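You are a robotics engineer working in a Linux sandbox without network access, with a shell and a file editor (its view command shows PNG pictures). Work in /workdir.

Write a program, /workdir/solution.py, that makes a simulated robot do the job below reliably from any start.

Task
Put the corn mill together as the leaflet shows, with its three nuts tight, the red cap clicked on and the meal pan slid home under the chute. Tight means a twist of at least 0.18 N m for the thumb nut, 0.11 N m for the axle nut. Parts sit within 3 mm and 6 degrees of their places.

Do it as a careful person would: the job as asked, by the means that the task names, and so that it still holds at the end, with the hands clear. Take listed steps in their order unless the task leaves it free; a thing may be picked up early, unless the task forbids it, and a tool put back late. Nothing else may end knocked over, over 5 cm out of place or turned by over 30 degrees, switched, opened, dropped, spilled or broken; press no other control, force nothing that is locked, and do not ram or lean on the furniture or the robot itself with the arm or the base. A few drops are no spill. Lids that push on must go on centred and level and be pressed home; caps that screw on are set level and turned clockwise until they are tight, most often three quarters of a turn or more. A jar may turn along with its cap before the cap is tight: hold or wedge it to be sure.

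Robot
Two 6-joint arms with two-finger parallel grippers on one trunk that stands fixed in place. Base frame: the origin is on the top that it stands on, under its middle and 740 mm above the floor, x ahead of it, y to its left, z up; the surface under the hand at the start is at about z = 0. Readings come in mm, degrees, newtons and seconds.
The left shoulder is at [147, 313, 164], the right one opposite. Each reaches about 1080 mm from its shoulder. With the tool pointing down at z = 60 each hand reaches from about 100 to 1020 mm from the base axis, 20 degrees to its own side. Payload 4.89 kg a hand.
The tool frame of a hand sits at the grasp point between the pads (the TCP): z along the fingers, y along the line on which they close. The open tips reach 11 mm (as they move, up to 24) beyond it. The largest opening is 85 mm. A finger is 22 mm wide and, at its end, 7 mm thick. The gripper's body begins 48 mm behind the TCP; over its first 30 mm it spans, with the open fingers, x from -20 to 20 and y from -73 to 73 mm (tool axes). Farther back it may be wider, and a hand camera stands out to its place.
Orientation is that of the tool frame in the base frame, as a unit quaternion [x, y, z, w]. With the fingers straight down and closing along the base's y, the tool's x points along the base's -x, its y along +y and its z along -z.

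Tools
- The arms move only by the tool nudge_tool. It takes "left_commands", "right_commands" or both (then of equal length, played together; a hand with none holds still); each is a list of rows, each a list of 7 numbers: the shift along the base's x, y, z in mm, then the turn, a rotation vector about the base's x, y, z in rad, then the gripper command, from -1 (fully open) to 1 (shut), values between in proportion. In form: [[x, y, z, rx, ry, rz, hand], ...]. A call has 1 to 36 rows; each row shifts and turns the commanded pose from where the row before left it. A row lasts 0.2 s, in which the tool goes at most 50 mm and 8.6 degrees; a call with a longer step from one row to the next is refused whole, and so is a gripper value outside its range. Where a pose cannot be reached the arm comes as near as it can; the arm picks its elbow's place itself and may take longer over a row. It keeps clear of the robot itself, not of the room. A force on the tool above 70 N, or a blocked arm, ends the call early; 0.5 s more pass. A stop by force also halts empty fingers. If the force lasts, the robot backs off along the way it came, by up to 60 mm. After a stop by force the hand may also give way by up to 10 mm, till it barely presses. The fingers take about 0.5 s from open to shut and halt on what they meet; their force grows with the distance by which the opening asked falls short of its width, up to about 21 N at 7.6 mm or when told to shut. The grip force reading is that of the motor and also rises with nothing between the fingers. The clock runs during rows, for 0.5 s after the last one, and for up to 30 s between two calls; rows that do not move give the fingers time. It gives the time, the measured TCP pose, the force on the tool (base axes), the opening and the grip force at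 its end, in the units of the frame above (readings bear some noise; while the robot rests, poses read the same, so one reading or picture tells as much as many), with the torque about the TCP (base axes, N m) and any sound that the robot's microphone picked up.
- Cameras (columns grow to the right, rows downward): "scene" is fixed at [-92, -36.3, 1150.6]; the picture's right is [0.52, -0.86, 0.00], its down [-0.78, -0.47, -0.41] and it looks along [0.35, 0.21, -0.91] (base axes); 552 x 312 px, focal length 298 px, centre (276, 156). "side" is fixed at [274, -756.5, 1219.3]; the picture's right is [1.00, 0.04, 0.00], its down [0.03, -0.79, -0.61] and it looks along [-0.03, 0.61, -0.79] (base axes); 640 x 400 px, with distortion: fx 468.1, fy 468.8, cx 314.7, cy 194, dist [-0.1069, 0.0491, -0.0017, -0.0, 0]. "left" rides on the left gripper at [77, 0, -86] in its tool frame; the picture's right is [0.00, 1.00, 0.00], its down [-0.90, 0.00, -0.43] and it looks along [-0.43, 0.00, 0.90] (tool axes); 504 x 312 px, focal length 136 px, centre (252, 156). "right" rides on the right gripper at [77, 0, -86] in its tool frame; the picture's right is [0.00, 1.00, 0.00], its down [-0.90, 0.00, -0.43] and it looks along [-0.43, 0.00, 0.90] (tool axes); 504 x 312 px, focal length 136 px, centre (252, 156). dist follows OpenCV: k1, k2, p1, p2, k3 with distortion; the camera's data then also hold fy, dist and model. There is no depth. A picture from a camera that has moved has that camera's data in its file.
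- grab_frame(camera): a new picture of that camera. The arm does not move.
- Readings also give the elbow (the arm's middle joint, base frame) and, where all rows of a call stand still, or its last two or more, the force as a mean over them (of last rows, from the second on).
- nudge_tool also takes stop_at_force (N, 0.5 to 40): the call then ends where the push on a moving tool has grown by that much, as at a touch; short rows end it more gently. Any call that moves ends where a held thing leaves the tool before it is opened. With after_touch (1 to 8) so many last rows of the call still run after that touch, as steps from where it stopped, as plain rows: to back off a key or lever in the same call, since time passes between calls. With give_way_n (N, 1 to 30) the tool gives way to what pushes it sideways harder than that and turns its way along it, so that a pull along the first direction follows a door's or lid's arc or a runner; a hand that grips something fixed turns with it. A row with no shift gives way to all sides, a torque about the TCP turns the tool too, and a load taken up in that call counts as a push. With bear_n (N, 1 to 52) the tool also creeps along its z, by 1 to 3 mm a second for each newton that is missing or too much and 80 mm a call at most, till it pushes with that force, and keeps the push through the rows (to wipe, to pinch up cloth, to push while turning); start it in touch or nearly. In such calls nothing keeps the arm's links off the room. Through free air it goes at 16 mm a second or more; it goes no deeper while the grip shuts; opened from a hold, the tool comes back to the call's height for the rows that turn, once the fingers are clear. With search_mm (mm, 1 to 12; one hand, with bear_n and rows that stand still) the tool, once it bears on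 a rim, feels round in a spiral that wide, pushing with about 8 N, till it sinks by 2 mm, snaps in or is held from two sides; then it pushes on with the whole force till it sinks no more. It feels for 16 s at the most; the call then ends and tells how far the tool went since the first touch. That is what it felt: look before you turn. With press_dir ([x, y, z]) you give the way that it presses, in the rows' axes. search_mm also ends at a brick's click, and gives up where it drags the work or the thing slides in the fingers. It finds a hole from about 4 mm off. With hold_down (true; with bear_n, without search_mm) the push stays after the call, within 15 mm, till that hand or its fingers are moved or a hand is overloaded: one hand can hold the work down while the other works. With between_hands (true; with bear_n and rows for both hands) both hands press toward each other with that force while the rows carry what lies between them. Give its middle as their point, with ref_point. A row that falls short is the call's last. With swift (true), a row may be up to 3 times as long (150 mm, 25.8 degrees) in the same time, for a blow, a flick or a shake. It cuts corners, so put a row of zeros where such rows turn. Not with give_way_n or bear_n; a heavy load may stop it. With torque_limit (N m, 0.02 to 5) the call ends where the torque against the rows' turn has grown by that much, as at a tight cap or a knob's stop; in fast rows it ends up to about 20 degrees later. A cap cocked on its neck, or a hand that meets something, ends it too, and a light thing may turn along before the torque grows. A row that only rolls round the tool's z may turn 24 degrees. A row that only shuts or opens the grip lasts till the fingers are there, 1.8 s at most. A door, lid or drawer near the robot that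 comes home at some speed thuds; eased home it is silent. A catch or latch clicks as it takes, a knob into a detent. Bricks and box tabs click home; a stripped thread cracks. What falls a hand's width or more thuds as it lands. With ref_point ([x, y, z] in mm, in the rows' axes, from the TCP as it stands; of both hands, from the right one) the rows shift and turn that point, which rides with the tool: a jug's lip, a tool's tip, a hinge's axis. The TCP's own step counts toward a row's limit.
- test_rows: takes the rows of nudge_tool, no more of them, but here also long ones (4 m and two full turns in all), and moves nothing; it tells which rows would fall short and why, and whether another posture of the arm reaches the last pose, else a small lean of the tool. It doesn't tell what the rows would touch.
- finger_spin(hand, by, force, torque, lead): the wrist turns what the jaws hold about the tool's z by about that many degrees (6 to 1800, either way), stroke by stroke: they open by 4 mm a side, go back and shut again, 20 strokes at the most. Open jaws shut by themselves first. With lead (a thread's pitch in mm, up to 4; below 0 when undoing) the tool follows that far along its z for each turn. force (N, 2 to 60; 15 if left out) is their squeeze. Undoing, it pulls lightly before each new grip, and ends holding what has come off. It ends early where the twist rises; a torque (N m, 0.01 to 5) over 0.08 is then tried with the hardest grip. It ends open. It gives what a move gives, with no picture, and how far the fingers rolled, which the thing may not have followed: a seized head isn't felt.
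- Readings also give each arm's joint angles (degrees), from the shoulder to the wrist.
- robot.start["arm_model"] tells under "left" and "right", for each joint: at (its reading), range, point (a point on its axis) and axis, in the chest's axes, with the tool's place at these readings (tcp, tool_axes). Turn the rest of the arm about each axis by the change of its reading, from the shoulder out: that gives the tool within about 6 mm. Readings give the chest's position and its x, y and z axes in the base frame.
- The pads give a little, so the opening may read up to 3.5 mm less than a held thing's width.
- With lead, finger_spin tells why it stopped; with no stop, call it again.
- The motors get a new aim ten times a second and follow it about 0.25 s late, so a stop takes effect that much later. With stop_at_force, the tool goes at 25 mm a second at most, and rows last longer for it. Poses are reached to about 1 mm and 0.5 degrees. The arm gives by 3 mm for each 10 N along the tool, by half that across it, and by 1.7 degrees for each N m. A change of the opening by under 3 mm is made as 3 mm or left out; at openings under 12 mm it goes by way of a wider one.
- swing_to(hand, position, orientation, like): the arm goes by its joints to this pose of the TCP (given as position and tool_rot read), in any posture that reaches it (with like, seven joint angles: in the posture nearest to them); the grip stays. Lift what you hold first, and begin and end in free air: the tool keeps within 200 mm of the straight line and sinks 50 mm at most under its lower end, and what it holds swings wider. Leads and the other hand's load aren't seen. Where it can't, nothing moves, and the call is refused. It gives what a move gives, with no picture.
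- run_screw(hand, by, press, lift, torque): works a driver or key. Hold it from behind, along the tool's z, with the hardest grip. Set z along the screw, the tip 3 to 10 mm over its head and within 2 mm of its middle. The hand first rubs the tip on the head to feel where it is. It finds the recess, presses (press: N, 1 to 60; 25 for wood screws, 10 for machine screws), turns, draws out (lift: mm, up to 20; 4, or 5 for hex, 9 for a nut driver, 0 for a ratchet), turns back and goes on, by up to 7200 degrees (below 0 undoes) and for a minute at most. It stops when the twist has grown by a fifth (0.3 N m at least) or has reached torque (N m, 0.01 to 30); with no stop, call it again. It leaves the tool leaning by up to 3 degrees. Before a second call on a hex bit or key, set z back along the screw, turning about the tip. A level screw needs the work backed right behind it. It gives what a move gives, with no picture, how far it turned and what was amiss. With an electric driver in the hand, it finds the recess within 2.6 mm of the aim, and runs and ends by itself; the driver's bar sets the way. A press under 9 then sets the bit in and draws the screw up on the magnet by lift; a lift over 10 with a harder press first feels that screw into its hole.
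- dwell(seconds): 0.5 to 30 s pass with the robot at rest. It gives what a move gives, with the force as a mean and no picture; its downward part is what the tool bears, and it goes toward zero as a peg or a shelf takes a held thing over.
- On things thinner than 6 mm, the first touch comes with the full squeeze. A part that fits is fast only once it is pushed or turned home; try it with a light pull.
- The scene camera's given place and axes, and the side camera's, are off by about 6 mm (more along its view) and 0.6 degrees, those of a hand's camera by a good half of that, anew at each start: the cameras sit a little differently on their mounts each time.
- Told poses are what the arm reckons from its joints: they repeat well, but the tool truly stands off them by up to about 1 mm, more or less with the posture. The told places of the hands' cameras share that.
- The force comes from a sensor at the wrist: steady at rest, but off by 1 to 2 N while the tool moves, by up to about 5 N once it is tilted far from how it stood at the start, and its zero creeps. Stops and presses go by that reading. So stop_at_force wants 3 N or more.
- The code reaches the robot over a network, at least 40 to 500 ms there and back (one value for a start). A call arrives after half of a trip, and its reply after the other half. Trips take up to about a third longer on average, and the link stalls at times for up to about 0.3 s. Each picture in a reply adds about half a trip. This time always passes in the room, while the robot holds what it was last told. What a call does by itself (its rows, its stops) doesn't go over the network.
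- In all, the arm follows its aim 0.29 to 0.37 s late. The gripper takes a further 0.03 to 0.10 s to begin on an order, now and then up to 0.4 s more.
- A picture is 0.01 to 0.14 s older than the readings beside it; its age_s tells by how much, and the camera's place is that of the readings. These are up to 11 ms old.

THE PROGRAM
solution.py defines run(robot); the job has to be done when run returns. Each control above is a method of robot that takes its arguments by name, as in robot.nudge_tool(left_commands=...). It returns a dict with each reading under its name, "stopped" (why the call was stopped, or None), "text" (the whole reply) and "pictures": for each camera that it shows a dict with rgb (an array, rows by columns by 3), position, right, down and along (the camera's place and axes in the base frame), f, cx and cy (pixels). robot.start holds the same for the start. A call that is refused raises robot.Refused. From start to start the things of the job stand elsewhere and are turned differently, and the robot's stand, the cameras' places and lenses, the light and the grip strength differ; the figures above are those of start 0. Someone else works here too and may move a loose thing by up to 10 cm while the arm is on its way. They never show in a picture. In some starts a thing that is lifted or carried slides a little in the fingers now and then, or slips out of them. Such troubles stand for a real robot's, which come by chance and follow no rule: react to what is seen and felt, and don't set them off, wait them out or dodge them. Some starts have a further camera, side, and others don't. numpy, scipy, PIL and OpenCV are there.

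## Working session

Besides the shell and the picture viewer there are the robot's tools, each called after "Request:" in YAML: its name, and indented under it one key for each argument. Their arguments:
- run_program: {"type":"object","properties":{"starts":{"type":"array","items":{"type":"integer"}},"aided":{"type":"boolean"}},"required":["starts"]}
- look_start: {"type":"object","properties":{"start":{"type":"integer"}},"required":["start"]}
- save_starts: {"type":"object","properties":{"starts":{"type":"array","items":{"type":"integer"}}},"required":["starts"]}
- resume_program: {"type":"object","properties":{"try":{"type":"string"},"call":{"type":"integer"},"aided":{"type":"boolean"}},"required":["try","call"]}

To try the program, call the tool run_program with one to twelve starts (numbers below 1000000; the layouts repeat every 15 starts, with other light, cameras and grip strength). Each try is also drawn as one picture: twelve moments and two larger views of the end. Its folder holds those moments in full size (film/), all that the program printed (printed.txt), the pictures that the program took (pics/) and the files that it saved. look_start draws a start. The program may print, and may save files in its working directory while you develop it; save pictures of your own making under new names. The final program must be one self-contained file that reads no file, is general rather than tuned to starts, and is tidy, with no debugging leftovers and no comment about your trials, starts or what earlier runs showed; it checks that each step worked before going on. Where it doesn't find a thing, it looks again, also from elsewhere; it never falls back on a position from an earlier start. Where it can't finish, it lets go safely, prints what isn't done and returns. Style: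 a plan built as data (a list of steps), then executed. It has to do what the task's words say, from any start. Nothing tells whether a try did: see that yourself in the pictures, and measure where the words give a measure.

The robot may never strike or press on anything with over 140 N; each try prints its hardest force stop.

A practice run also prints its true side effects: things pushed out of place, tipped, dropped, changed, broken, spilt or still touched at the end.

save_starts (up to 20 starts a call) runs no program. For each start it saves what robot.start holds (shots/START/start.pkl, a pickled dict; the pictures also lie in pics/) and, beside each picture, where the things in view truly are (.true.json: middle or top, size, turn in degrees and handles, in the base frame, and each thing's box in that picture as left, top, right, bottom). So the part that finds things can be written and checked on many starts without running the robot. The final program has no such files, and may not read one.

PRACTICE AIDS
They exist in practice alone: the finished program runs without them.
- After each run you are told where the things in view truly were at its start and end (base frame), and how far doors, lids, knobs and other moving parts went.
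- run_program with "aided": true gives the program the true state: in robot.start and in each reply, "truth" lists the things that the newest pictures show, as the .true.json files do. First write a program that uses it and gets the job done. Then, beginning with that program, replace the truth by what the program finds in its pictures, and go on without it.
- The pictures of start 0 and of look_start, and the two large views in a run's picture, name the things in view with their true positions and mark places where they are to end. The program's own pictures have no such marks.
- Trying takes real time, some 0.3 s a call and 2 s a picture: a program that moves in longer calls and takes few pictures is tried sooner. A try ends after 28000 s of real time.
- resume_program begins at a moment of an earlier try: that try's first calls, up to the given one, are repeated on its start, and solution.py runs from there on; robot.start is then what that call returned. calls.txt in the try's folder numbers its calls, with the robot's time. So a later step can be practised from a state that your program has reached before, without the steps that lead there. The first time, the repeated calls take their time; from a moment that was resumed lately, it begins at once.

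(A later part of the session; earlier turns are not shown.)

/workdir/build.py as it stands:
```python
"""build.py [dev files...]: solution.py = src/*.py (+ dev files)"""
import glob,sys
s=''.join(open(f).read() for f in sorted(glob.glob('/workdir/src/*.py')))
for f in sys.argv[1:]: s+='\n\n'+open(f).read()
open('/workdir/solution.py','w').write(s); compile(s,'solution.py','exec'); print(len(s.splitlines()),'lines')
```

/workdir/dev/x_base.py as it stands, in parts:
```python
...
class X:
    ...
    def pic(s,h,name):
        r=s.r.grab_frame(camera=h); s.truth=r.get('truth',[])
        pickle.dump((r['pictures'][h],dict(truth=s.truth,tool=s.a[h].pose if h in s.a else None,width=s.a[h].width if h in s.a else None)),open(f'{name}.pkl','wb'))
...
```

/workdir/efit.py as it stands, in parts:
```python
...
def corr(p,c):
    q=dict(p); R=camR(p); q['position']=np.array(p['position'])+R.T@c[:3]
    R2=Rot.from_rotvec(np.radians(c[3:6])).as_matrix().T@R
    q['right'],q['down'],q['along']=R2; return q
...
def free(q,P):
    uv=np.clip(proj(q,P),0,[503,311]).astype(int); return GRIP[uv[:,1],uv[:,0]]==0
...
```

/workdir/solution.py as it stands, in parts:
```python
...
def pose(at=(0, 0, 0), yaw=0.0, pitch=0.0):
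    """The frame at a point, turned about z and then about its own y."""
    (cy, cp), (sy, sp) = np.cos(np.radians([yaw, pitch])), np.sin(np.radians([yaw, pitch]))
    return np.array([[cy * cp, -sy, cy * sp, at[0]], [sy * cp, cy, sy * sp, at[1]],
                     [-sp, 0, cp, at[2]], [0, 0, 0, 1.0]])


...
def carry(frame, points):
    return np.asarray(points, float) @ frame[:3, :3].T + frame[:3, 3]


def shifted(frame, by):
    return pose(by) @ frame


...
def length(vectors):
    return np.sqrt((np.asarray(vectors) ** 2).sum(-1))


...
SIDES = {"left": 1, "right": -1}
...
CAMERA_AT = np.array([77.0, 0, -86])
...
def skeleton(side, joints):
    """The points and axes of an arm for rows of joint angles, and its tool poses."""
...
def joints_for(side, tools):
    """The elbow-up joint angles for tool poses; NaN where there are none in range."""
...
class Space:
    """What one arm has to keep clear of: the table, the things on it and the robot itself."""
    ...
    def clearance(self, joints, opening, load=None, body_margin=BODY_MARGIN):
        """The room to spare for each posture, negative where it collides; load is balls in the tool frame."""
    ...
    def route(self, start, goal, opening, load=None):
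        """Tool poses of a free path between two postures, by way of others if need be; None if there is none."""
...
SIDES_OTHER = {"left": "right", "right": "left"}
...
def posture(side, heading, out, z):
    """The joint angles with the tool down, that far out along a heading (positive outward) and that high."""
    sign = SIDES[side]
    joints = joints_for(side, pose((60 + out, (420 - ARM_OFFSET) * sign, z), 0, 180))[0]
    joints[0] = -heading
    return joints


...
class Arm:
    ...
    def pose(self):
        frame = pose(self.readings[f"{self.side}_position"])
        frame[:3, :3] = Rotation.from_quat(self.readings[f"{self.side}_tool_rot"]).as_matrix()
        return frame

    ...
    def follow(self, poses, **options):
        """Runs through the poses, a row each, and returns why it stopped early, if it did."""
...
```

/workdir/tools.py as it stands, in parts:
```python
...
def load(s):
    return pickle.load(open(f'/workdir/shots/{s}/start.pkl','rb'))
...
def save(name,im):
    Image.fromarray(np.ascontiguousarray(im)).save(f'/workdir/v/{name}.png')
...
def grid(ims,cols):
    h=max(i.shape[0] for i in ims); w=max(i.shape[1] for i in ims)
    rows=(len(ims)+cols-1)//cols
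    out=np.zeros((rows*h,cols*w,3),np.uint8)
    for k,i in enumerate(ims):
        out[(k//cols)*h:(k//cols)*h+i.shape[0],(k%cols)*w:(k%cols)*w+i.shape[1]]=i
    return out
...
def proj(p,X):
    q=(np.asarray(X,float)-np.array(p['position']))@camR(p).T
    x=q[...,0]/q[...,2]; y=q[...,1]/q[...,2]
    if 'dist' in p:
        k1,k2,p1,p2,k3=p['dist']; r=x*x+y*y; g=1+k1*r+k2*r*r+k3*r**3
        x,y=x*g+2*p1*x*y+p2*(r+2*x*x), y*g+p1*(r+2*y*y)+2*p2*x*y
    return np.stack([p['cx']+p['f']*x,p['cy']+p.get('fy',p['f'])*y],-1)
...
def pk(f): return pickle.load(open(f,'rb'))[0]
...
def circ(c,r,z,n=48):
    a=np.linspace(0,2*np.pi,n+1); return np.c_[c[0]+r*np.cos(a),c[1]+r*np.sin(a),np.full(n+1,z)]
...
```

```bash
cd /workdir; cut -c1-330 runs/015_start14/printed.txt | head -50
```

```text
   truth thumb nut [  82.8 -159.9    8. ] 7.0 0 [0.0, 15.0]
   truth thumb nut [118.8 -63.9   8. ] 136.0 0 [0.0, 15.0]
[362] down [  82.3 -159.8   28.2] F [-0.4 -0.4  0.5] T [0.06, -0.06, -0.01] w 44.3 0.1 |  
[363] shut [  82.2 -159.7   28.3] F [-1.  -0.1  0.6] T [0.03, -0.13, -0.01] w 27.7 33.8 |  
[366] lifted [  81.8 -159.7   58.5] F [ 0.  -0.8 -0.7] T [0.1, 0.01, -0.01] w 27.7 33.2 |  
[377] to 130.3 [  0.1 -87.5 143.6] F [ 0.  -0.8  0.8] T [0.11, -0.03, 0.0] w 27.4 33.8 | stopped in row 5 (right hand): the force on the tool changed 
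   truth thumb nut [  0.8 -87.9 118. ] 104.0 0 [111.0, 126.0]
   truth thumb nut [118.8 -63.9   8. ] 136.0 0 [0.0, 15.0]
[382] search [  0.  -87.6 143.3] F [-0.9 -0.5  1.1] T [0.04, -0.1, 0.0] w 27.4 34.0 | stopped in row 3 (right hand): it sank and bears again, or i 
   >> ['the right tool went since the first touch: [-0.1, -0.1, -0.2]', 'stopped in row 3 (right hand): it sank and bears again, or is held from two sides; the commanded pose is now the measured one'] ['stopped', 'text', 'clock', 'taken', 'truth', 'pictures', 'arm_model', 'stopped in row 5 (right hand)', 'the right tool went sin
   truth thumb nut [  0.8 -87.9 118. ] 104.0 0 [111.0, 126.0]
   truth thumb nut [118.8 -63.9   8. ] 136.0 0 [0.0, 15.0]
["right joints allow a turn about the tool's z of"]
[390] stroke 240.0 -110.0 j6 159.8 [ -0.1 -88.1 142.4] F [-1.5 -0.3  3.1] T [-0.05, -0.06, 0.02] w 27.4 34.1 |  
   truth thumb nut [  0.8 -87.9 117. ] 146.0 0 [110.0, 125.0]
   truth thumb nut [118.8 -63.9   8. ] 136.0 0 [0.0, 15.0]
[398] stroke 10.0 -330.0 j6 154.5 [  0.3 -88.  141.1] F [-1.1 -0.8  3.1] T [-0.01, -0.05, 0.01] w 28.1 33.5 |  
   truth thumb nut [  0.8 -87.9 117. ] -164.0 0 [109.0, 124.0]
   truth thumb nut [118.8 -63.9   8. ] 136.0 0 [0.0, 15.0]
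[405] stroke 20.0 -330.0 j6 159.6 [  0.3 -87.9 139.6] F [-0.6 -0.1  0.6] T [-0.05, -0.19, 0.01] w 27.4 34.6 |  
   truth thumb nut [  0.8 -87.9 116. ] -123.0 0 [108.0, 123.0]
   truth thumb nut [118.8 -63.9   8. ] 136.0 0 [0.0, 15.0]
98.59604525566101
[407] open [  0.3 -87.9 139.5] F [-1.4  0.1  0.5] T [-0.04, -0.2, -0.01] w 40.3 0.1 |  
   truth axle nut [-154.2  -78.9   10. ] -176.0 0 [0.0, 20.0]
   truth spacing collar [-204.   242.1    8. ] 72.0 0 [0.0, 16.0]
[434] down [-203.4  241.6   29.5] F [ 0.3  0.1 -0.1] T [-0.01, 0.04, 0.02] w 47.9 0.0 |  
[435] shut [-203.5  241.6   29.5] F [0.7 0.  0.1] T [0.01, 0.08, 0.03] w 32.0 33.6 |  
[438] lifted [-203.8  242.    59.2] F [ 0.5  0.2 -0.3] T [-0.03, 0.06, 0.0] w 32.0 33.8 |  
   truth spacing collar [-204.   242.1   38. ] 72.0 0 [30.0, 46.0]
[448] over [  0.2  -0.7 218.9] F [ 0.5  0.2 -0.2] T [-0.01, 0.08, 0.02] w 32.0 34.0 |  
   truth spacing collar [  1.   -0.9 198. ] -180.0 1 [189.0, 206.0]
[451] to 162.5 [  0.4  -0.6 198.4] F [0.1 1.  0.1] T [-0.04, 0.06, 0.01] w 32.0 33.7 | stopped in row 9 (left hand): the force on the tool changed  
   truth spacing collar [  1.   -0.9 177. ] -180.0 1 [169.0, 185.0]
[459] search [ -1.4   1.6 165.6] F [ 1.5 -0.7  1.1] T [-0.01, 0.06, 0.02] w 32.0 33.7 | stopped in row 3 (left hand): it sank and bears again, or is 
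   >> ['the left tool went since the first touch: [-1.3, 1.8, 0.0]', 'stopped in row 3 (left hand): it sank and bears again, or is held from two sides; the commanded pose is now the measured one'] ['stopped', 'text', 'clock', 'taken', 'truth', 'pictures', 'arm_model', 'stopped in row 5 (right hand)', 'the right tool went since t
   truth spacing collar [ -1.    1.1 144. ] 180.0 1 [136.0, 152.0]
[460] open [ -1.5   1.7 165.5] F [0.5 0.2 0. ] T [-0.03, 0.06, 0.01] w 42.5 0.1 |  
   truth spacing collar [  0.    0.1 144. ] 180.0 0 [136.0, 152.0]
   truth square drive sleeve [  0.    0.1 121. ] 90.0 0 [71.0, 171.0]
202.79908394813538
   truth mill crank [181.  371.1  29. ] 172.0 0 [0.0, 59.0]
   truth mill crank [181.  371.1  29. ] 172.0 0 [0.0, 59.0]
[477] down [197.1 368.9  29.3] F [ 0.8  0.5 -0.1] T [-0.07, 0.12, 0.02] w 49.7 0.1 |  
[479] shut [197.  369.   29.4] F [0.8 0.5 0.1] T [-0.06, 0.11, 0.04] w 33.8 33.6 |  
[482] lifted [197.1 368.8  59.7] F [ 0.4  0.1 -1.7] T [-0.02, 0.08, -0.01] w 33.8 33.5 |  
   truth mill crank [181.  371.1  59. ] 172.0 0 [30.0, 89.0]
[493] over [ -0.1   0.1 219. ] F [ 0.5  0.3 -1.5] T [-0.04, 0.07, 0.01] w 33.8 34.1 |  
   truth mill crank [ 17.    0.1 219. ] 0.0 1 [188.0, 249.0]
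[497] to 178.4 [  0.8  -0.5 181.9] F [ 0.9  0.  -0.1] T [0.01, 0.07, 0.01] w 33.8 33.5 | stopped in row 14 (left hand): the force on the tool changed 
```

```bash
cd /workdir; cut -c1-200 runs/015_start14/printed.txt | sed -n '51,76p'; python -c "
from tools import *
save('a',grid([pk(f'runs/015_start14/{n}.pkl')['rgb'] for n in 'tn3 cl0 cl1 cl2 cl4 cr0 cr1 cr2 cr4 an1 an2 an3'.split()],3))"
```

```text
   truth mill crank [ 17.    0.1 181. ] 0.0 1 [151.0, 211.0]
[498] open [  0.7  -0.4 181.9] F [0.5 0.1 0.3] T [-0.01, 0.08, 0.02] w 45.4 0.2 |  
   truth mill crank [ 17.    0.1 181. ] 0.0 0 [152.0, 211.0]
   truth square drive sleeve [  0.    0.1 121. ] 90.0 0 [71.0, 171.0]
263.81065368652344
   truth axle nut [-154.2  -78.9   10. ] -176.0 0 [0.0, 20.0]
[525] down [-155.6  -79.5   28.5] F [-1.  -0.4  0.9] T [0.02, -0.15, 0.0] w 50.4 0.1 |  
[526] shut [-155.5  -79.6   28.4] F [-0.9 -0.7  1.1] T [0.08, -0.13, 0.01] w 33.8 33.9 |  
[529] lifted [-155.6  -79.9   58.1] F [-1.2 -0.3 -0.3] T [0.04, -0.16, -0.02] w 33.8 33.2 |  
   truth axle nut [-154.2  -78.9   40. ] -176.0 0 [30.0, 50.0]
[538] to 198.4 [ -0.1   0.3 212.9] F [-0.2  0.9  0.2] T [0.0, -0.1, -0.02] w 33.1 31.8 | stopped in row 6 (right hand): the force on the tool changed 
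   truth axle nut [  0.8  -0.9 195. ] 101.0 0 [185.0, 205.0]
[543] search [  0.2   0.9 208.5] F [-0.7  0.1  1.1] T [-0.03, -0.09, 0.0] w 33.1 31.6 | stopped in row 3 (right hand): it sank and bears again, or i 
   >> ['the right tool went since the first touch: [0.0, 0.2, -0.1]', 'stopped in row 3 (right hand): it sank and bears again, or is held from two sides; the commanded pose is now the measured one'] [
   truth axle nut [  0.8   0.1 190. ] 103.0 0 [180.0, 200.0]
[550] stroke 220.0 -120.0 j6 151.2 [  0.4   0.4 207.1] F [-0.1 -4.3  0.6] T [0.04, 0.0, 0.03] w 33.8 33.7 |  
   truth axle nut [  0.8   0.1 189. ] 153.0 0 [179.0, 199.0]
[558] stroke 20.0 -320.0 j6 156.5 [  0.4   0.4 206.1] F [-0.4 -0.9  0.4] T [0.03, -0.15, 0.0] w 33.5 34.3 |  
   truth axle nut [  0.8   0.1 188. ] -157.0 0 [178.0, 198.0]
[568] stroke 10.0 -330.0 j6 151.0 [  0.5   0.3 204.4] F [-2.  -5.6  3.3] T [0.05, -0.18, 0.02] w 33.5 33.6 |  
   truth axle nut [  0.8   0.1 187. ] -106.0 0 [177.0, 197.0]
[576] stroke 20.0 -320.0 j6 156.1 [  0.3   0.5 202.9] F [-0.5 -4.8  0.3] T [0.05, -0.05, 0.02] w 33.5 33.7 |  
   truth axle nut [  0.8   0.1 186. ] -55.0 0 [176.0, 196.0]
[585] stroke 10.0 -330.0 j6 151.0 [  0.4   0.3 202.1] F [-1.6 -5.1  3.6] T [0.03, -0.08, 0.01] w 33.1 33.8 |  
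   truth axle nut [  0.8   0.1 185. ] -5.0 0 [175.0, 195.0]
[593] stroke 20.0 -320.0 j6 155.9 [  0.3   0.1 200.5] F [-2.  -5.1  2.6] T [0.0, -0.17, 0.01] w 32.8 34.0 |  
```

View /workdir/v/a.png

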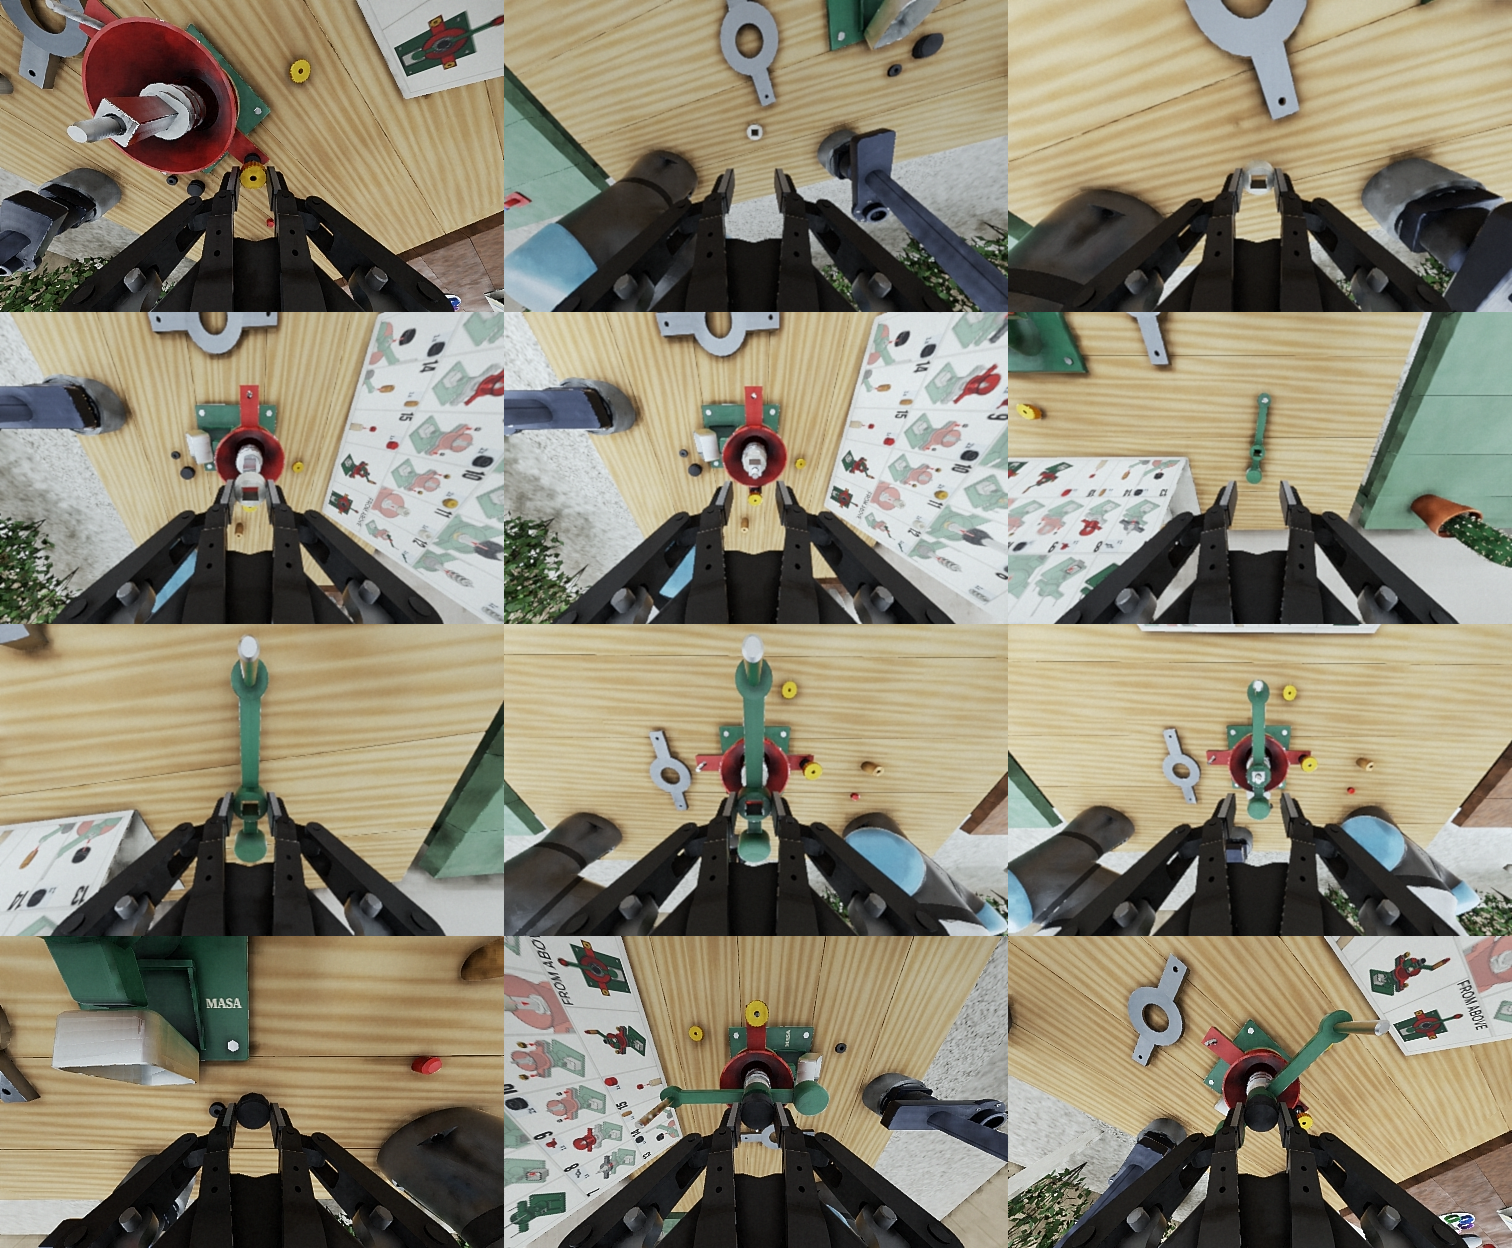

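```bash
cd /workdir
cat > dev/x1.py <<'E'
def cam_pose(at,yaw,tilt):
    t=pose((0,0,0),yaw,180+tilt); return shifted(t,np.array(at)-carry(t,CAMERA_AT))
VIEWS=[(390,330,400,0,0),(230,110,400,0,0),(170,150,300,0,10),(400,130,300,0,0),(430,420,300,0,0),(250,350,300,0,20),(230,580,300,0,25)]
def run(robot):
    x=X(robot,(300,0)); t0=time.time()
    x.a['right'].follow(Space('right',[],x.a['left'].joints).route(x.a['right'].joints,posture('right',45,400,380),85))
    for h in ('left','right'):
        a=x.a[h]; sg=SIDES[h]
        for i,(cx,cy,cz,yaw,tilt) in enumerate(VIEWS):
            sp=Space(h,[],x.a[SIDES_OTHER[h]].joints)
            path=sp.route(a.joints,joints_for(h,cam_pose((cx,cy*sg,cz),yaw,tilt))[0],85)
            if path is None: print('no route',h,i); continue
            st=a.follow(path); x.pic(h,f's_{h}{i}')
            if st or length(a.pose[:3,3]-path[-1][:3,3])>2: print(h,i,st,a.pose[:3,3]-path[-1][:3,3])
        if h=='left': a.follow(sp.route(a.joints,posture(h,45,400,380),85))
    print(time.time()-t0,t0%1000)
E
python build.py dev/x_base.py dev/x1.py; python - <<'E'
exec(open('/workdir/solution.py').read())
for h in SIDES:
    o=posture(SIDES_OTHER[h],45,400,380); sp=Space(h,[],o)
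    print(skeleton(SIDES_OTHER[h],o)['tool'][0][:3,3])
    for cx,cy,cz,yaw,tilt in VIEWS:
        j=joints_for(h,cam_pose((cx,cy*SIDES[h],cz),yaw,tilt)); print(h,j.round(0),sp.clearance(j,85))
E
```

```text
570 lines
[ 437.6  -608.09  380.  ]
left [[ -6. -13. 106.  93.  90.  -6.]] [96.85]
left [[ 32. -16. 109.  92.  90.  32.]] [96.85]
left [[ 29. -22. 127.  96.  85.  28.]] [100.]
left [[ 20.   3. 107. 110.  90.  20.]] [96.85]
left [[-17.  -6. 115. 109.  90. -17.]] [96.85]
left [[-12. -25. 129.  84.  94. -11.]] [91.81]
left [[-50. -21. 129.  92. 109. -48.]] [47.69]
[437.6  608.09 380.  ]
right [[ -6. -13. 106.  93.  90.  -6.]] [96.85]
right [[ 32. -16. 109.  92.  90.  32.]] [96.85]
right [[ 29. -22. 127.  96.  85.  28.]] [100.]
right [[ 20.   3. 107. 110.  90.  20.]] [96.85]
right [[-17.  -6. 115. 109.  90. -17.]] [96.85]
right [[-12. -25. 129.  84.  94. -11.]] [91.81]
right [[-50. -21. 129.  92. 109. -48.]] [47.69]
```

Request:
run_program:
  starts: [15,16,17,18,19,20]
  aided: true

```text
start 15: the program ran to its end; ended at 37 s after 30 calls; force stops 0; side effects: none; picture: runs/016_start15/film.png
truly, at the start (base frame, mm): thrust ring middle [404.0, 208.0, 4.0], turned 159.0 degrees; square drive sleeve middle [405.0, 29.0, 50.0], turned -20.0 degrees; cone burr middle [42.0, 580.0, 12.0], turned -32.0 degrees; feed worm middle [92.0, 226.0, 19.0], turned -26.0 degrees; burr ring middle [253.0, 459.0, 6.0], turned -106.0 degrees; corn hopper middle [494.0, -139.0, 28.0], turned -166.0 degrees; stud spacer middle [99.0, 91.0, 4.0], turned -108.0 degrees; stud spacer middle [183.0, 0.0, 4.0], turned 69.0 degrees; spacing collar middle [191.0, 292.0, 8.0], turned -46.0 degrees; mill crank middle [442.0, 479.0, 29.0], turned 18.0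 degrees; crank grip middle [78.0, -215.0, 20.0], turned -32.0 degrees; meal pan middle [280.0, -275.0, 16.0], turned 132.0 degrees; thumb nut middle [264.0, 299.0, 8.0], turned -78.0 degrees; thumb nut middle [169.0, -255.0, 8.0], turned -39.0 degrees; grip cap middle [270.0, 2.0, 7.0], turned 57.0 degrees; axle nut middle [367.0, 115.0, 10.0], turned 155.0 degrees
truly, at the end (base frame, mm): thrust ring middle [404.0, 208.0, 4.0], turned 159.0 degrees; square drive sleeve middle [405.0, 29.0, 50.0], turned -20.0 degrees; cone burr middle [42.0, 580.0, 12.0], turned -32.0 degrees; feed worm middle [92.0, 226.0, 19.0], turned -26.0 degrees; burr ring middle [253.0, 459.0, 6.0], turned -106.0 degrees; corn hopper middle [494.0, -139.0, 28.0], turned -166.0 degrees; spacing collar middle [191.0, 292.0, 8.0], turned -46.0 degrees; mill crank middle [442.0, 479.0, 29.0], turned 18.0 degrees; crank grip middle [78.0, -215.0, 20.0], turned -32.0 degrees; meal pan middle [280.0, -275.0, 16.0], turned 132.0 degrees; thumb nut middle [264.0, 299.0, 8.0], turned -78.0 degrees; thumb nut middle [169.0, -255.0, 8.0], turned -39.0 degrees; axle nut middle [367.0, 115.0, 10.0], turned 155.0 degrees; succulent middle [620.0, -630.0, 53.0], turned -90.0 degrees
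41.7778594493866 828.4842002391815

start 16: the program ran to its end; ended at 37 s after 30 calls; force stops 0; side effects: none; picture: runs/016_start16/film.png
truly, at the start (base frame, mm): thrust ring middle [348.0, -9.0, 4.0], turned 115.0 degrees; square drive sleeve middle [460.0, -26.0, 50.0], turned 17.0 degrees; cone burr middle [593.0, 155.0, 12.0], turned 94.0 degrees; feed worm middle [159.0, 337.0, 19.0], turned -38.0 degrees; burr ring middle [303.0, 145.0, 6.0], turned 103.0 degrees; corn hopper middle [331.0, -397.0, 28.0], turned -95.0 degrees; stud spacer middle [444.0, -382.0, 4.0], turned 139.0 degrees; stud spacer middle [434.0, -286.0, 4.0], turned 150.0 degrees; spacing collar middle [94.0, -14.0, 8.0], turned -170.0 degrees; mill crank middle [522.0, 163.0, 29.0], turned -88.0 degrees; crank grip middle [381.0, -249.0, 20.0], turned 77.0 degrees; meal pan middle [183.0, -311.0, 16.0], turned -82.0 degrees; thumb nut middle [130.0, -224.0, 8.0], turned 133.0 degrees; thumb nut middle [108.0, -109.0, 8.0], turned 125.0 degrees; grip cap middle [251.0, -224.0, 7.0], turned -15.0 degrees; axle nut middle [442.0, -168.0, 10.0], turned 111.0 degrees
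truly, at the end (base frame, mm): thrust ring middle [348.0, -9.0, 4.0], turned 115.0 degrees; square drive sleeve middle [460.0, -26.0, 50.0], turned 17.0 degrees; cone burr middle [593.0, 155.0, 12.0], turned 94.0 degrees; feed worm middle [159.0, 337.0, 19.0], turned -38.0 degrees; burr ring middle [303.0, 145.0, 6.0], turned 103.0 degrees; corn hopper middle [331.0, -397.0, 28.0], turned -95.0 degrees; spacing collar middle [94.0, -14.0, 8.0], turned -170.0 degrees; mill crank middle [522.0, 163.0, 29.0], turned -88.0 degrees; crank grip middle [381.0, -249.0, 20.0], turned 77.0 degrees; meal pan middle [183.0, -311.0, 16.0], turned -82.0 degrees; thumb nut middle [130.0, -224.0, 8.0], turned 133.0 degrees; thumb nut middle [108.0, -109.0, 8.0], turned 125.0 degrees; grip cap middle [251.0, -224.0, 7.0], turned -15.0 degrees; axle nut middle [442.0, -168.0, 10.0], turned 111.0 degrees; cactus middle [660.0, 700.0, 81.0], turned -50.0 degrees
41.514891386032104 850.1384081840515

start 17: the program ran to its end; ended at 42 s after 30 calls; force stops 0; side effects: none; picture: runs/016_start17/film.png
truly, at the start (base frame, mm): thrust ring middle [79.0, 92.0, 4.0], turned 160.0 degrees; square drive sleeve middle [584.0, 249.0, 50.0], turned 98.0 degrees; cone burr middle [214.0, 437.0, 12.0], turned 10.0 degrees; feed worm middle [427.0, 98.0, 19.0], turned -50.0 degrees; burr ring middle [290.0, 253.0, 6.0], turned -99.0 degrees; corn hopper middle [502.0, -354.0, 28.0], turned 18.0 degrees; stud spacer middle [470.0, -27.0, 4.0], turned 62.0 degrees; stud spacer middle [187.0, 50.0, 4.0], turned -72.0 degrees; spacing collar middle [62.0, 273.0, 8.0], turned -126.0 degrees; mill crank middle [428.0, 299.0, 29.0], turned -94.0 degrees; crank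 grip middle [203.0, -193.0, 20.0], turned 79.0 degrees; meal pan middle [223.0, -367.0, 16.0], turned 138.0 degrees; thumb nut middle [316.0, -142.0, 8.0], turned -72.0 degrees; thumb nut middle [119.0, -261.0, 8.0], turned -157.0 degrees; grip cap middle [322.0, -206.0, 7.0], turned -51.0 degrees; axle nut middle [123.0, -53.0, 10.0], turned 89.0 degrees
truly, at the end (base frame, mm): thrust ring middle [79.0, 92.0, 4.0], turned 160.0 degrees; square drive sleeve middle [584.0, 249.0, 50.0], turned 98.0 degrees; cone burr middle [214.0, 437.0, 12.0], turned 10.0 degrees; feed worm middle [427.0, 98.0, 19.0], turned -50.0 degrees; burr ring middle [290.0, 253.0, 6.0], turned -99.0 degrees; corn hopper middle [502.0, -354.0, 28.0], turned 18.0 degrees; stud spacer middle [470.0, -27.0, 4.0], turned 62.0 degrees; stud spacer middle [187.0, 50.0, 4.0], turned -72.0 degrees; spacing collar middle [62.0, 273.0, 8.0], turned -126.0 degrees; mill crank middle [428.0, 299.0, 29.0], turned -94.0 degrees; crank grip middle [203.0, -193.0, 20.0], turned 79.0 degrees; meal pan middle [223.0, -367.0, 16.0], turned 138.0 degrees; thumb nut middle [316.0, -142.0, 8.0], turned -72.0 degrees; thumb nut middle [119.0, -261.0, 8.0], turned -157.0 degrees; grip cap middle [322.0, -206.0, 7.0], turned -51.0 degrees; axle nut middle [123.0, -53.0, 10.0], turned 89.0 degrees
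43.400561809539795 827.2567238807678

start 18: the program ran to its end; ended at 47 s after 30 calls; force stops 0; side effects: none; picture: runs/016_start18/film.png
truly, at the start (base frame, mm): thrust ring middle [239.0, 228.0, 4.0], turned -117.0 degrees; square drive sleeve middle [538.0, 159.0, 50.0], turned 65.0 degrees; cone burr middle [127.0, -49.0, 12.0], turned 47.0 degrees; feed worm middle [498.0, 87.0, 19.0], turned 140.0 degrees; burr ring middle [320.0, 94.0, 6.0], turned 22.0 degrees; corn hopper middle [461.0, -480.0, 28.0], turned -15.0 degrees; stud spacer middle [500.0, -158.0, 4.0], turned -71.0 degrees; stud spacer middle [349.0, -238.0, 4.0], turned -167.0 degrees; spacing collar middle [145.0, 214.0, 8.0], turned -160.0 degrees; mill crank middle [397.0, 339.0, 29.0], turned -168.0 degrees; crank grip middle [142.0, -276.0, 20.0], turned 40.0 degrees; meal pan middle [227.0, -521.0, 16.0], turned -111.0 degrees; thumb nut middle [455.0, -264.0, 8.0], turned 172.0 degrees; thumb nut middle [443.0, -120.0, 8.0], turned 85.0 degrees; grip cap middle [322.0, -434.0, 7.0], turned 25.0 degrees; axle nut middle [281.0, -293.0, 10.0], turned 108.0 degrees
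truly, at the end (base frame, mm): thrust ring middle [239.0, 228.0, 4.0], turned -117.0 degrees; square drive sleeve middle [538.0, 159.0, 50.0], turned 65.0 degrees; cone burr middle [127.0, -49.0, 12.0], turned 47.0 degrees; feed worm middle [498.0, 87.0, 19.0], turned 140.0 degrees; burr ring middle [320.0, 94.0, 6.0], turned 22.0 degrees; corn hopper middle [461.0, -480.0, 28.0], turned -15.0 degrees; stud spacer middle [500.0, -158.0, 4.0], turned -71.0 degrees; stud spacer middle [349.0, -238.0, 4.0], turned -167.0 degrees; spacing collar middle [145.0, 214.0, 8.0], turned -160.0 degrees; mill crank middle [397.0, 339.0, 29.0], turned -168.0 degrees; crank grip middle [142.0, -276.0, 20.0], turned 40.0 degrees; meal pan middle [227.0, -521.0, 16.0], turned -111.0 degrees; thumb nut middle [455.0, -264.0, 8.0], turned 172.0 degrees; thumb nut middle [443.0, -120.0, 8.0], turned 85.0 degrees; grip cap middle [322.0, -434.0, 7.0], turned 25.0 degrees; axle nut middle [281.0, -293.0, 10.0], turned 108.0 degrees
52.24573826789856 850.0636467933655

start 19: the program ran to its end; ended at 38 s after 30 calls; force stops 0; side effects: none; picture: runs/016_start19/film.png
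truly, at the start (base frame, mm): thrust ring middle [480.0, 17.0, 4.0], turned -143.0 degrees; square drive sleeve middle [381.0, 364.0, 50.0], turned 155.0 degrees; cone burr middle [96.0, 250.0, 12.0], turned 165.0 degrees; feed worm middle [381.0, 208.0, 19.0], turned -122.0 degrees; burr ring middle [172.0, 547.0, 6.0], turned -174.0 degrees; corn hopper middle [442.0, -308.0, 28.0], turned -109.0 degrees; stud spacer middle [280.0, 233.0, 4.0], turned -26.0 degrees; stud spacer middle [415.0, -89.0, 4.0], turned 42.0 degrees; spacing collar middle [326.0, 305.0, 8.0], turned -73.0 degrees; mill crank middle [502.0, 408.0, 29.0], turned 38.0 degrees; crank grip middle [252.0, -121.0, 20.0], turned 177.0 degrees; meal pan middle [331.0, -90.0, 16.0], turned -133.0 degrees; thumb nut middle [453.0, 253.0, 8.0], turned -52.0 degrees; thumb nut middle [145.0, -338.0, 8.0], turned 39.0 degrees; grip cap middle [460.0, -47.0, 7.0], turned -19.0 degrees; axle nut middle [421.0, 22.0, 10.0], turned 108.0 degrees
truly, at the end (base frame, mm): thrust ring middle [480.0, 17.0, 4.0], turned -143.0 degrees; square drive sleeve middle [381.0, 364.0, 50.0], turned 155.0 degrees; cone burr middle [96.0, 250.0, 12.0], turned 165.0 degrees; feed worm middle [381.0, 208.0, 19.0], turned -122.0 degrees; burr ring middle [172.0, 547.0, 6.0], turned -174.0 degrees; corn hopper middle [442.0, -308.0, 28.0], turned -109.0 degrees; stud spacer middle [280.0, 233.0, 4.0], turned -26.0 degrees; stud spacer middle [415.0, -89.0, 4.0], turned 42.0 degrees; spacing collar middle [326.0, 305.0, 8.0], turned -73.0 degrees; mill crank middle [502.0, 408.0, 29.0], turned 38.0 degrees; crank grip middle [252.0, -121.0, 20.0], turned 177.0 degrees; meal pan middle [331.0, -90.0, 16.0], turned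 -133.0 degrees; thumb nut middle [453.0, 253.0, 8.0], turned -52.0 degrees; thumb nut middle [145.0, -338.0, 8.0], turned 39.0 degrees; grip cap middle [460.0, -47.0, 7.0], turned -19.0 degrees; axle nut middle [421.0, 22.0, 10.0], turned 108.0 degrees
40.633477449417114 827.3255481719971

start 20: the program ran to its end; ended at 36 s after 30 calls; force stops 0; side effects: none; picture: runs/016_start20/film.png
truly, at the start (base frame, mm): thrust ring middle [443.0, 100.0, 4.0], turned 95.0 degrees; square drive sleeve middle [106.0, 49.0, 50.0], turned -101.0 degrees; cone burr middle [378.0, 135.0, 12.0], turned 24.0 degrees; feed worm middle [531.0, 235.0, 19.0], turned -11.0 degrees; burr ring middle [362.0, 240.0, 6.0], turned -1.0 degrees; corn hopper middle [428.0, -421.0, 28.0], turned -110.0 degrees; stud spacer middle [222.0, -159.0, 4.0], turned -109.0 degrees; stud spacer middle [506.0, -97.0, 4.0], turned 112.0 degrees; spacing collar middle [163.0, 328.0, 8.0], turned -37.0 degrees; mill crank middle [298.0, 409.0, 29.0], turned 156.0 degrees; crank grip middle [284.0, -167.0, 20.0], turned -38.0 degrees; meal pan middle [262.0, -402.0, 16.0], turned -34.0 degrees; thumb nut middle [148.0, 116.0, 8.0], turned 117.0 degrees; thumb nut middle [82.0, -157.0, 8.0], turned -60.0 degrees; grip cap middle [330.0, -213.0, 7.0], turned 161.0 degrees; axle nut middle [121.0, -8.0, 10.0], turned -30.0 degrees
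truly, at the end (base frame, mm): thrust ring middle [443.0, 100.0, 4.0], turned 95.0 degrees; square drive sleeve middle [106.0, 49.0, 50.0], turned -101.0 degrees; cone burr middle [378.0, 135.0, 12.0], turned 24.0 degrees; feed worm middle [531.0, 235.0, 19.0], turned -11.0 degrees; burr ring middle [362.0, 240.0, 6.0], turned -1.0 degrees; corn hopper middle [428.0, -421.0, 28.0], turned -110.0 degrees; stud spacer middle [222.0, -159.0, 4.0], turned -109.0 degrees; stud spacer middle [506.0, -97.0, 4.0], turned 112.0 degrees; spacing collar middle [163.0, 328.0, 8.0], turned -37.0 degrees; mill crank middle [298.0, 409.0, 29.0], turned 156.0 degrees; crank grip middle [284.0, -167.0, 20.0], turned -38.0 degrees; meal pan middle [262.0, -402.0, 16.0], turned -34.0 degrees; thumb nut middle [148.0, 116.0, 8.0], turned 117.0 degrees; grip cap middle [330.0, -213.0, 7.0], turned 161.0 degrees; axle nut middle [121.0, -8.0, 10.0], turned -30.0 degrees; cactus middle [660.0, 800.0, 81.0], turned -50.0 degrees
39.8848774433136 829.101110458374
```

```bash
cd /workdir; tail -n 3 runs/0{16,17,18,19,20,21}*/printed.txt
```

```text
==> runs/016_start15/printed.txt <==
41.7778594493866 828.4842002391815

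==> runs/016_start16/printed.txt <==
41.514891386032104 850.1384081840515

==> runs/016_start17/printed.txt <==
43.400561809539795 827.2567238807678

==> runs/016_start18/printed.txt <==
52.24573826789856 850.0636467933655

==> runs/016_start19/printed.txt <==
40.633477449417114 827.3255481719971

==> runs/016_start20/printed.txt <==
39.8848774433136 829.101110458374tail: cannot open 'runs/017*/printed.txt' for reading: No such file or directory
tail: cannot open 'runs/018*/printed.txt' for reading: No such file or directory
tail: cannot open 'runs/019*/printed.txt' for reading: No such file or directory
tail: cannot open 'runs/020*/printed.txt' for reading: No such file or directory
tail: cannot open 'runs/021*/printed.txt' for reading: No such file or directory
```

```bash
cd /workdir; python -c "
from tools import *
save('a',grid([pk(f'runs/016_start15/s_{h}{i}.pkl')['rgb'][:250] for h in ('left','right') for i in range(7)],3))"
```

```text
(no output)
```

View /workdir/v/a.png

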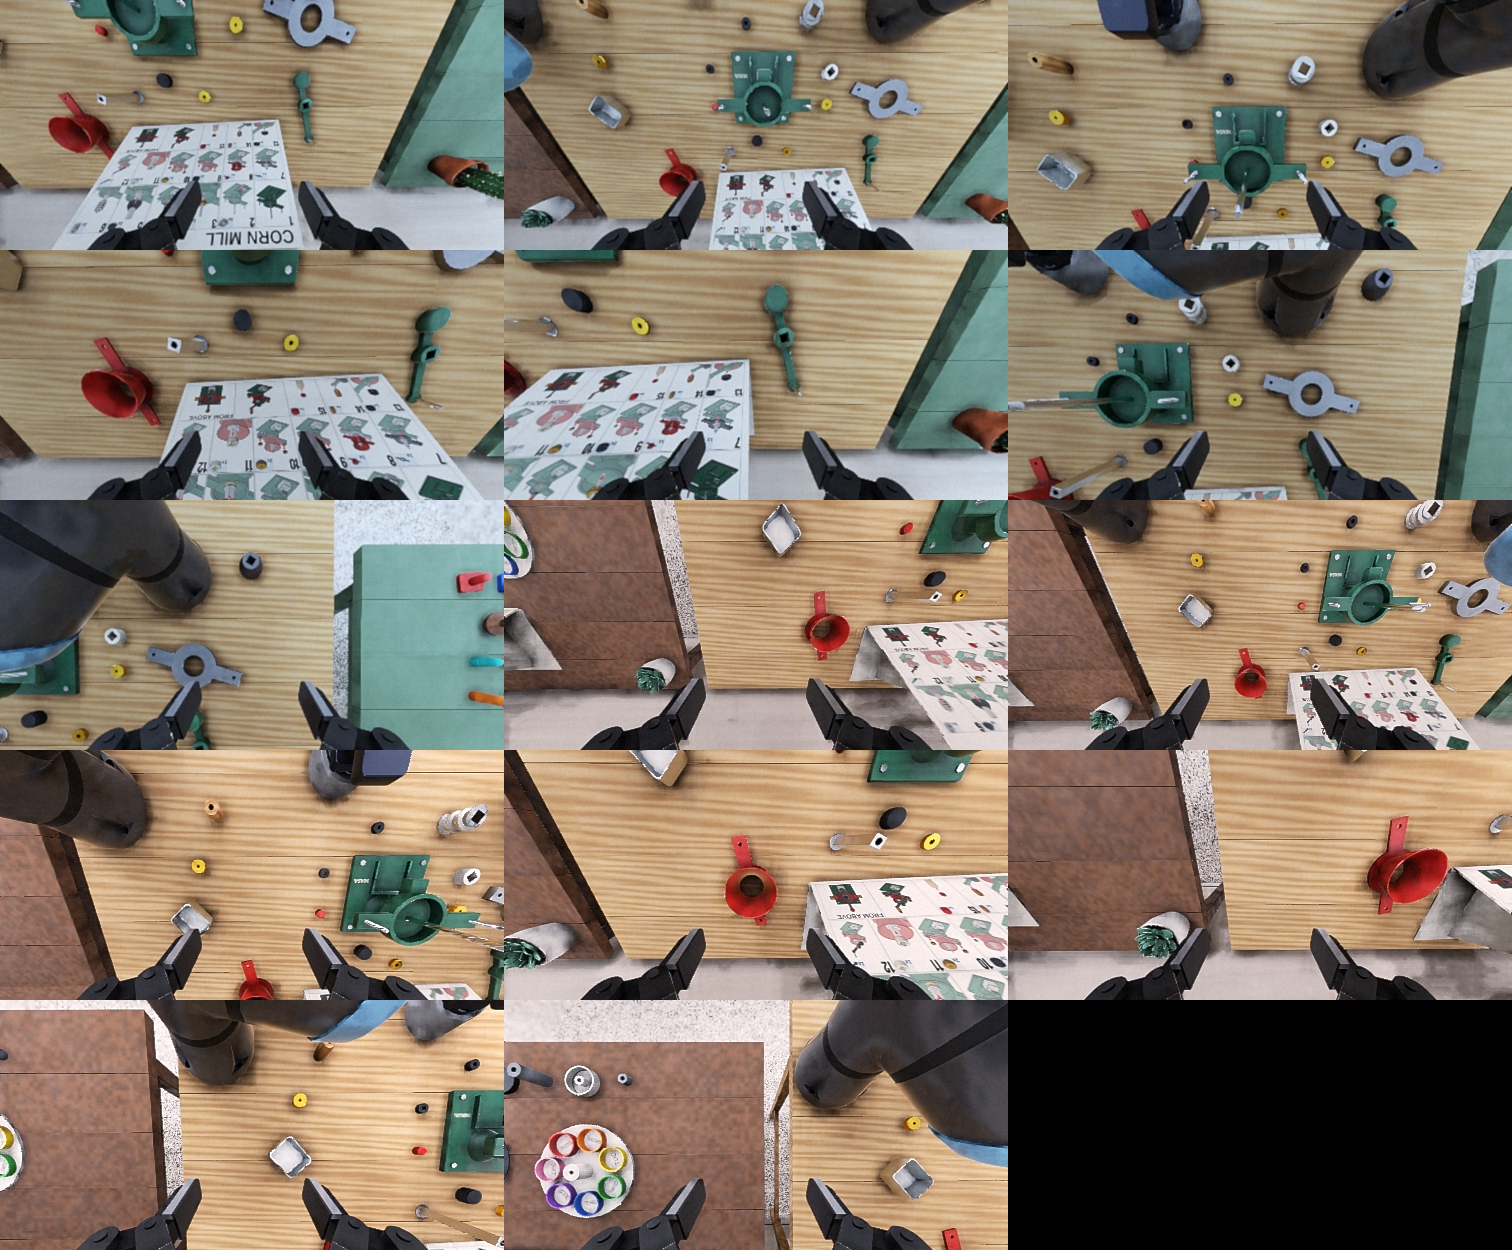

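```bash
cd /workdir; cat > t1.py <<'E'
from efit import *
import collections
np.set_printoptions(suppress=True,precision=2,linewidth=150)
F={'thrust ring':(9,8),'square drive sleeve':(7,100),'cone burr':(14,24),'feed worm':(14,38),'burr ring':(35,12),'stud spacer':(7,8),'spacing collar':(13,16),'crank grip':(8,40),'meal pan':(15,2),'thumb nut':(9,15),'grip cap':(4,13),'axle nut':(9,19),'corn hopper':(45,52)}
D=collections.defaultdict(list); woods=[]
for s in range(15,21):
  for h in ('left','right'):
    ws=[]
    for i in range(7):
        p,r=pickle.load(open(f'runs/016_start{s}/s_{h}{i}.pkl','rb'))
        X,Y=np.meshgrid(np.arange(100,470,8.),np.arange(-450,450,8.)); P=np.stack([X,Y,0*X],-1).reshape(-1,3)
        uv=proj(p,P); ok=((P-p['position'])@np.array(p['along'])>50)&(uv[:,0]>0)&(uv[:,0]<503)&(uv[:,1]>0)&(uv[:,1]<311)&free(p,P)
        c=p['rgb'][uv[ok,1].astype(int),uv[ok,0].astype(int)].astype(float)+8
        wd=(c[:,0]>c[:,1])&(c[:,1]>c[:,2])&(c[:,0]<1.45*c[:,1])&(c[:,0]>1.15*c[:,2])
        w=np.median(c[wd],0); ws.append(w); woods.append(np.log(c[wd][::10]/w))
        for t in r['truth']:
            if t['name'] not in F: continue
            rr,z=F[t['name']]; Q=circ(t['centre'],rr,z,12); v=np.array(p['position'])-Q[0]
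            uv=proj(p,Q)
            if np.hypot(*v[:2])>.8*v[2] or not free(p,Q).all() or uv.min()<2: continue
            c=np.median(p['rgb'][uv[:,1].astype(int),uv[:,0].astype(int)],0)+8.
            D[t['name']].append(np.log(c/w))
    print(s,h,np.array(ws).min(0),np.array(ws).max(0))
D['wood']=np.vstack(woods)
im=np.full((900,1800,3),255,np.uint8); rng=np.random.default_rng(3)
for k,(n,v) in enumerate(list(D.items())[::-1]):
    v=np.array(v); f=np.c_[v[:,0]-v[:,1],v[:,2]-v[:,1],v[:,1]]
    print(f'{n:22s}',len(v),np.percentile(f,10,0),np.median(f,0),np.percentile(f,90,0))
    col=tuple(int(c) for c in rng.integers(0,220,3))
    for a,b,l in f[:4000]:
        cv2.circle(im,(int(300+a*400),int(300-b*400)),1 if n=='wood' else 3,col,-1); cv2.circle(im,(int(1500+l*300),int(300-b*400)),1 if n=='wood' else 3,col,-1)
    cv2.putText(im,n,(10,600+20*k),0,.6,col,2)
save('a',im)
E
python t1.py
```

```text
15 left [149. 132. 106.] [167. 147. 118.]
15 right [195. 160. 123.] [221. 183. 140.]
16 left [196. 171. 127.] [216. 188. 141.]
16 right [173. 145. 101.] [194. 167. 120.]
17 left [159. 140. 105.] [182. 161. 121.]
17 right [177. 151. 107.] [197. 168. 119.]
18 left [191. 158. 105.] [226. 190. 128.]
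18 right [186. 167. 117.] [204. 183. 131.]
19 left [169. 141. 102.] [201. 170. 126.]
19 right [200. 166. 121.] [223. 188. 140.]
20 left [171. 139.  97.] [191. 158. 110.]
20 right [190. 161. 114.] [208. 178. 128.]
wood                   21253 [-0.05 -0.05 -0.28] [-0.    0.01  0.  ] [0.06 0.07 0.12]
crank grip             20 [-0.01 -0.14 -0.23] [ 0.02 -0.03  0.05] [0.13 0.02 0.15]
meal pan               23 [-0.19  0.29  0.16] [-0.18  0.33  0.25] [-0.15  0.35  0.3 ]
corn hopper            12 [ 0.7  -0.03 -1.35] [ 1.02  0.06 -1.2 ] [ 1.23  0.16 -0.83]
cone burr              16 [-0.21  0.13 -1.02] [-0.14  0.32 -0.55] [ 0.02  0.4  -0.28]
burr ring              20 [-0.22  0.34 -0.06] [-0.19  0.38  0.03] [-0.15  0.4   0.12]
grip cap               24 [ 0.44  0.01 -0.94] [ 0.69  0.23 -0.59] [ 0.84  0.34 -0.39]
spacing collar         20 [-0.18  0.24  0.22] [-0.16  0.3   0.34] [-0.12  0.35  0.45]
stud spacer            47 [-0.14 -0.   -1.07] [-0.01  0.18 -0.77] [ 0.07  0.33 -0.2 ]
feed worm              17 [-0.19  0.29  0.16] [-0.16  0.31  0.28] [-0.12  0.36  0.39]
square drive sleeve    11 [-0.18  0.17  0.07] [-0.1   0.27  0.22] [-0.07  0.31  0.37]
axle nut               24 [-0.22  0.28 -1.15] [-0.17  0.39 -0.99] [-0.09  0.42 -0.86]
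thumb nut              42 [-0.09 -0.78 -0.13] [-0.04 -0.63  0.16] [ 0.06 -0.32  0.27]
thrust ring            23 [-0.09 -0.74 -0.1 ] [-0.04 -0.61  0.22] [ 0.07 -0.43  0.25]
```

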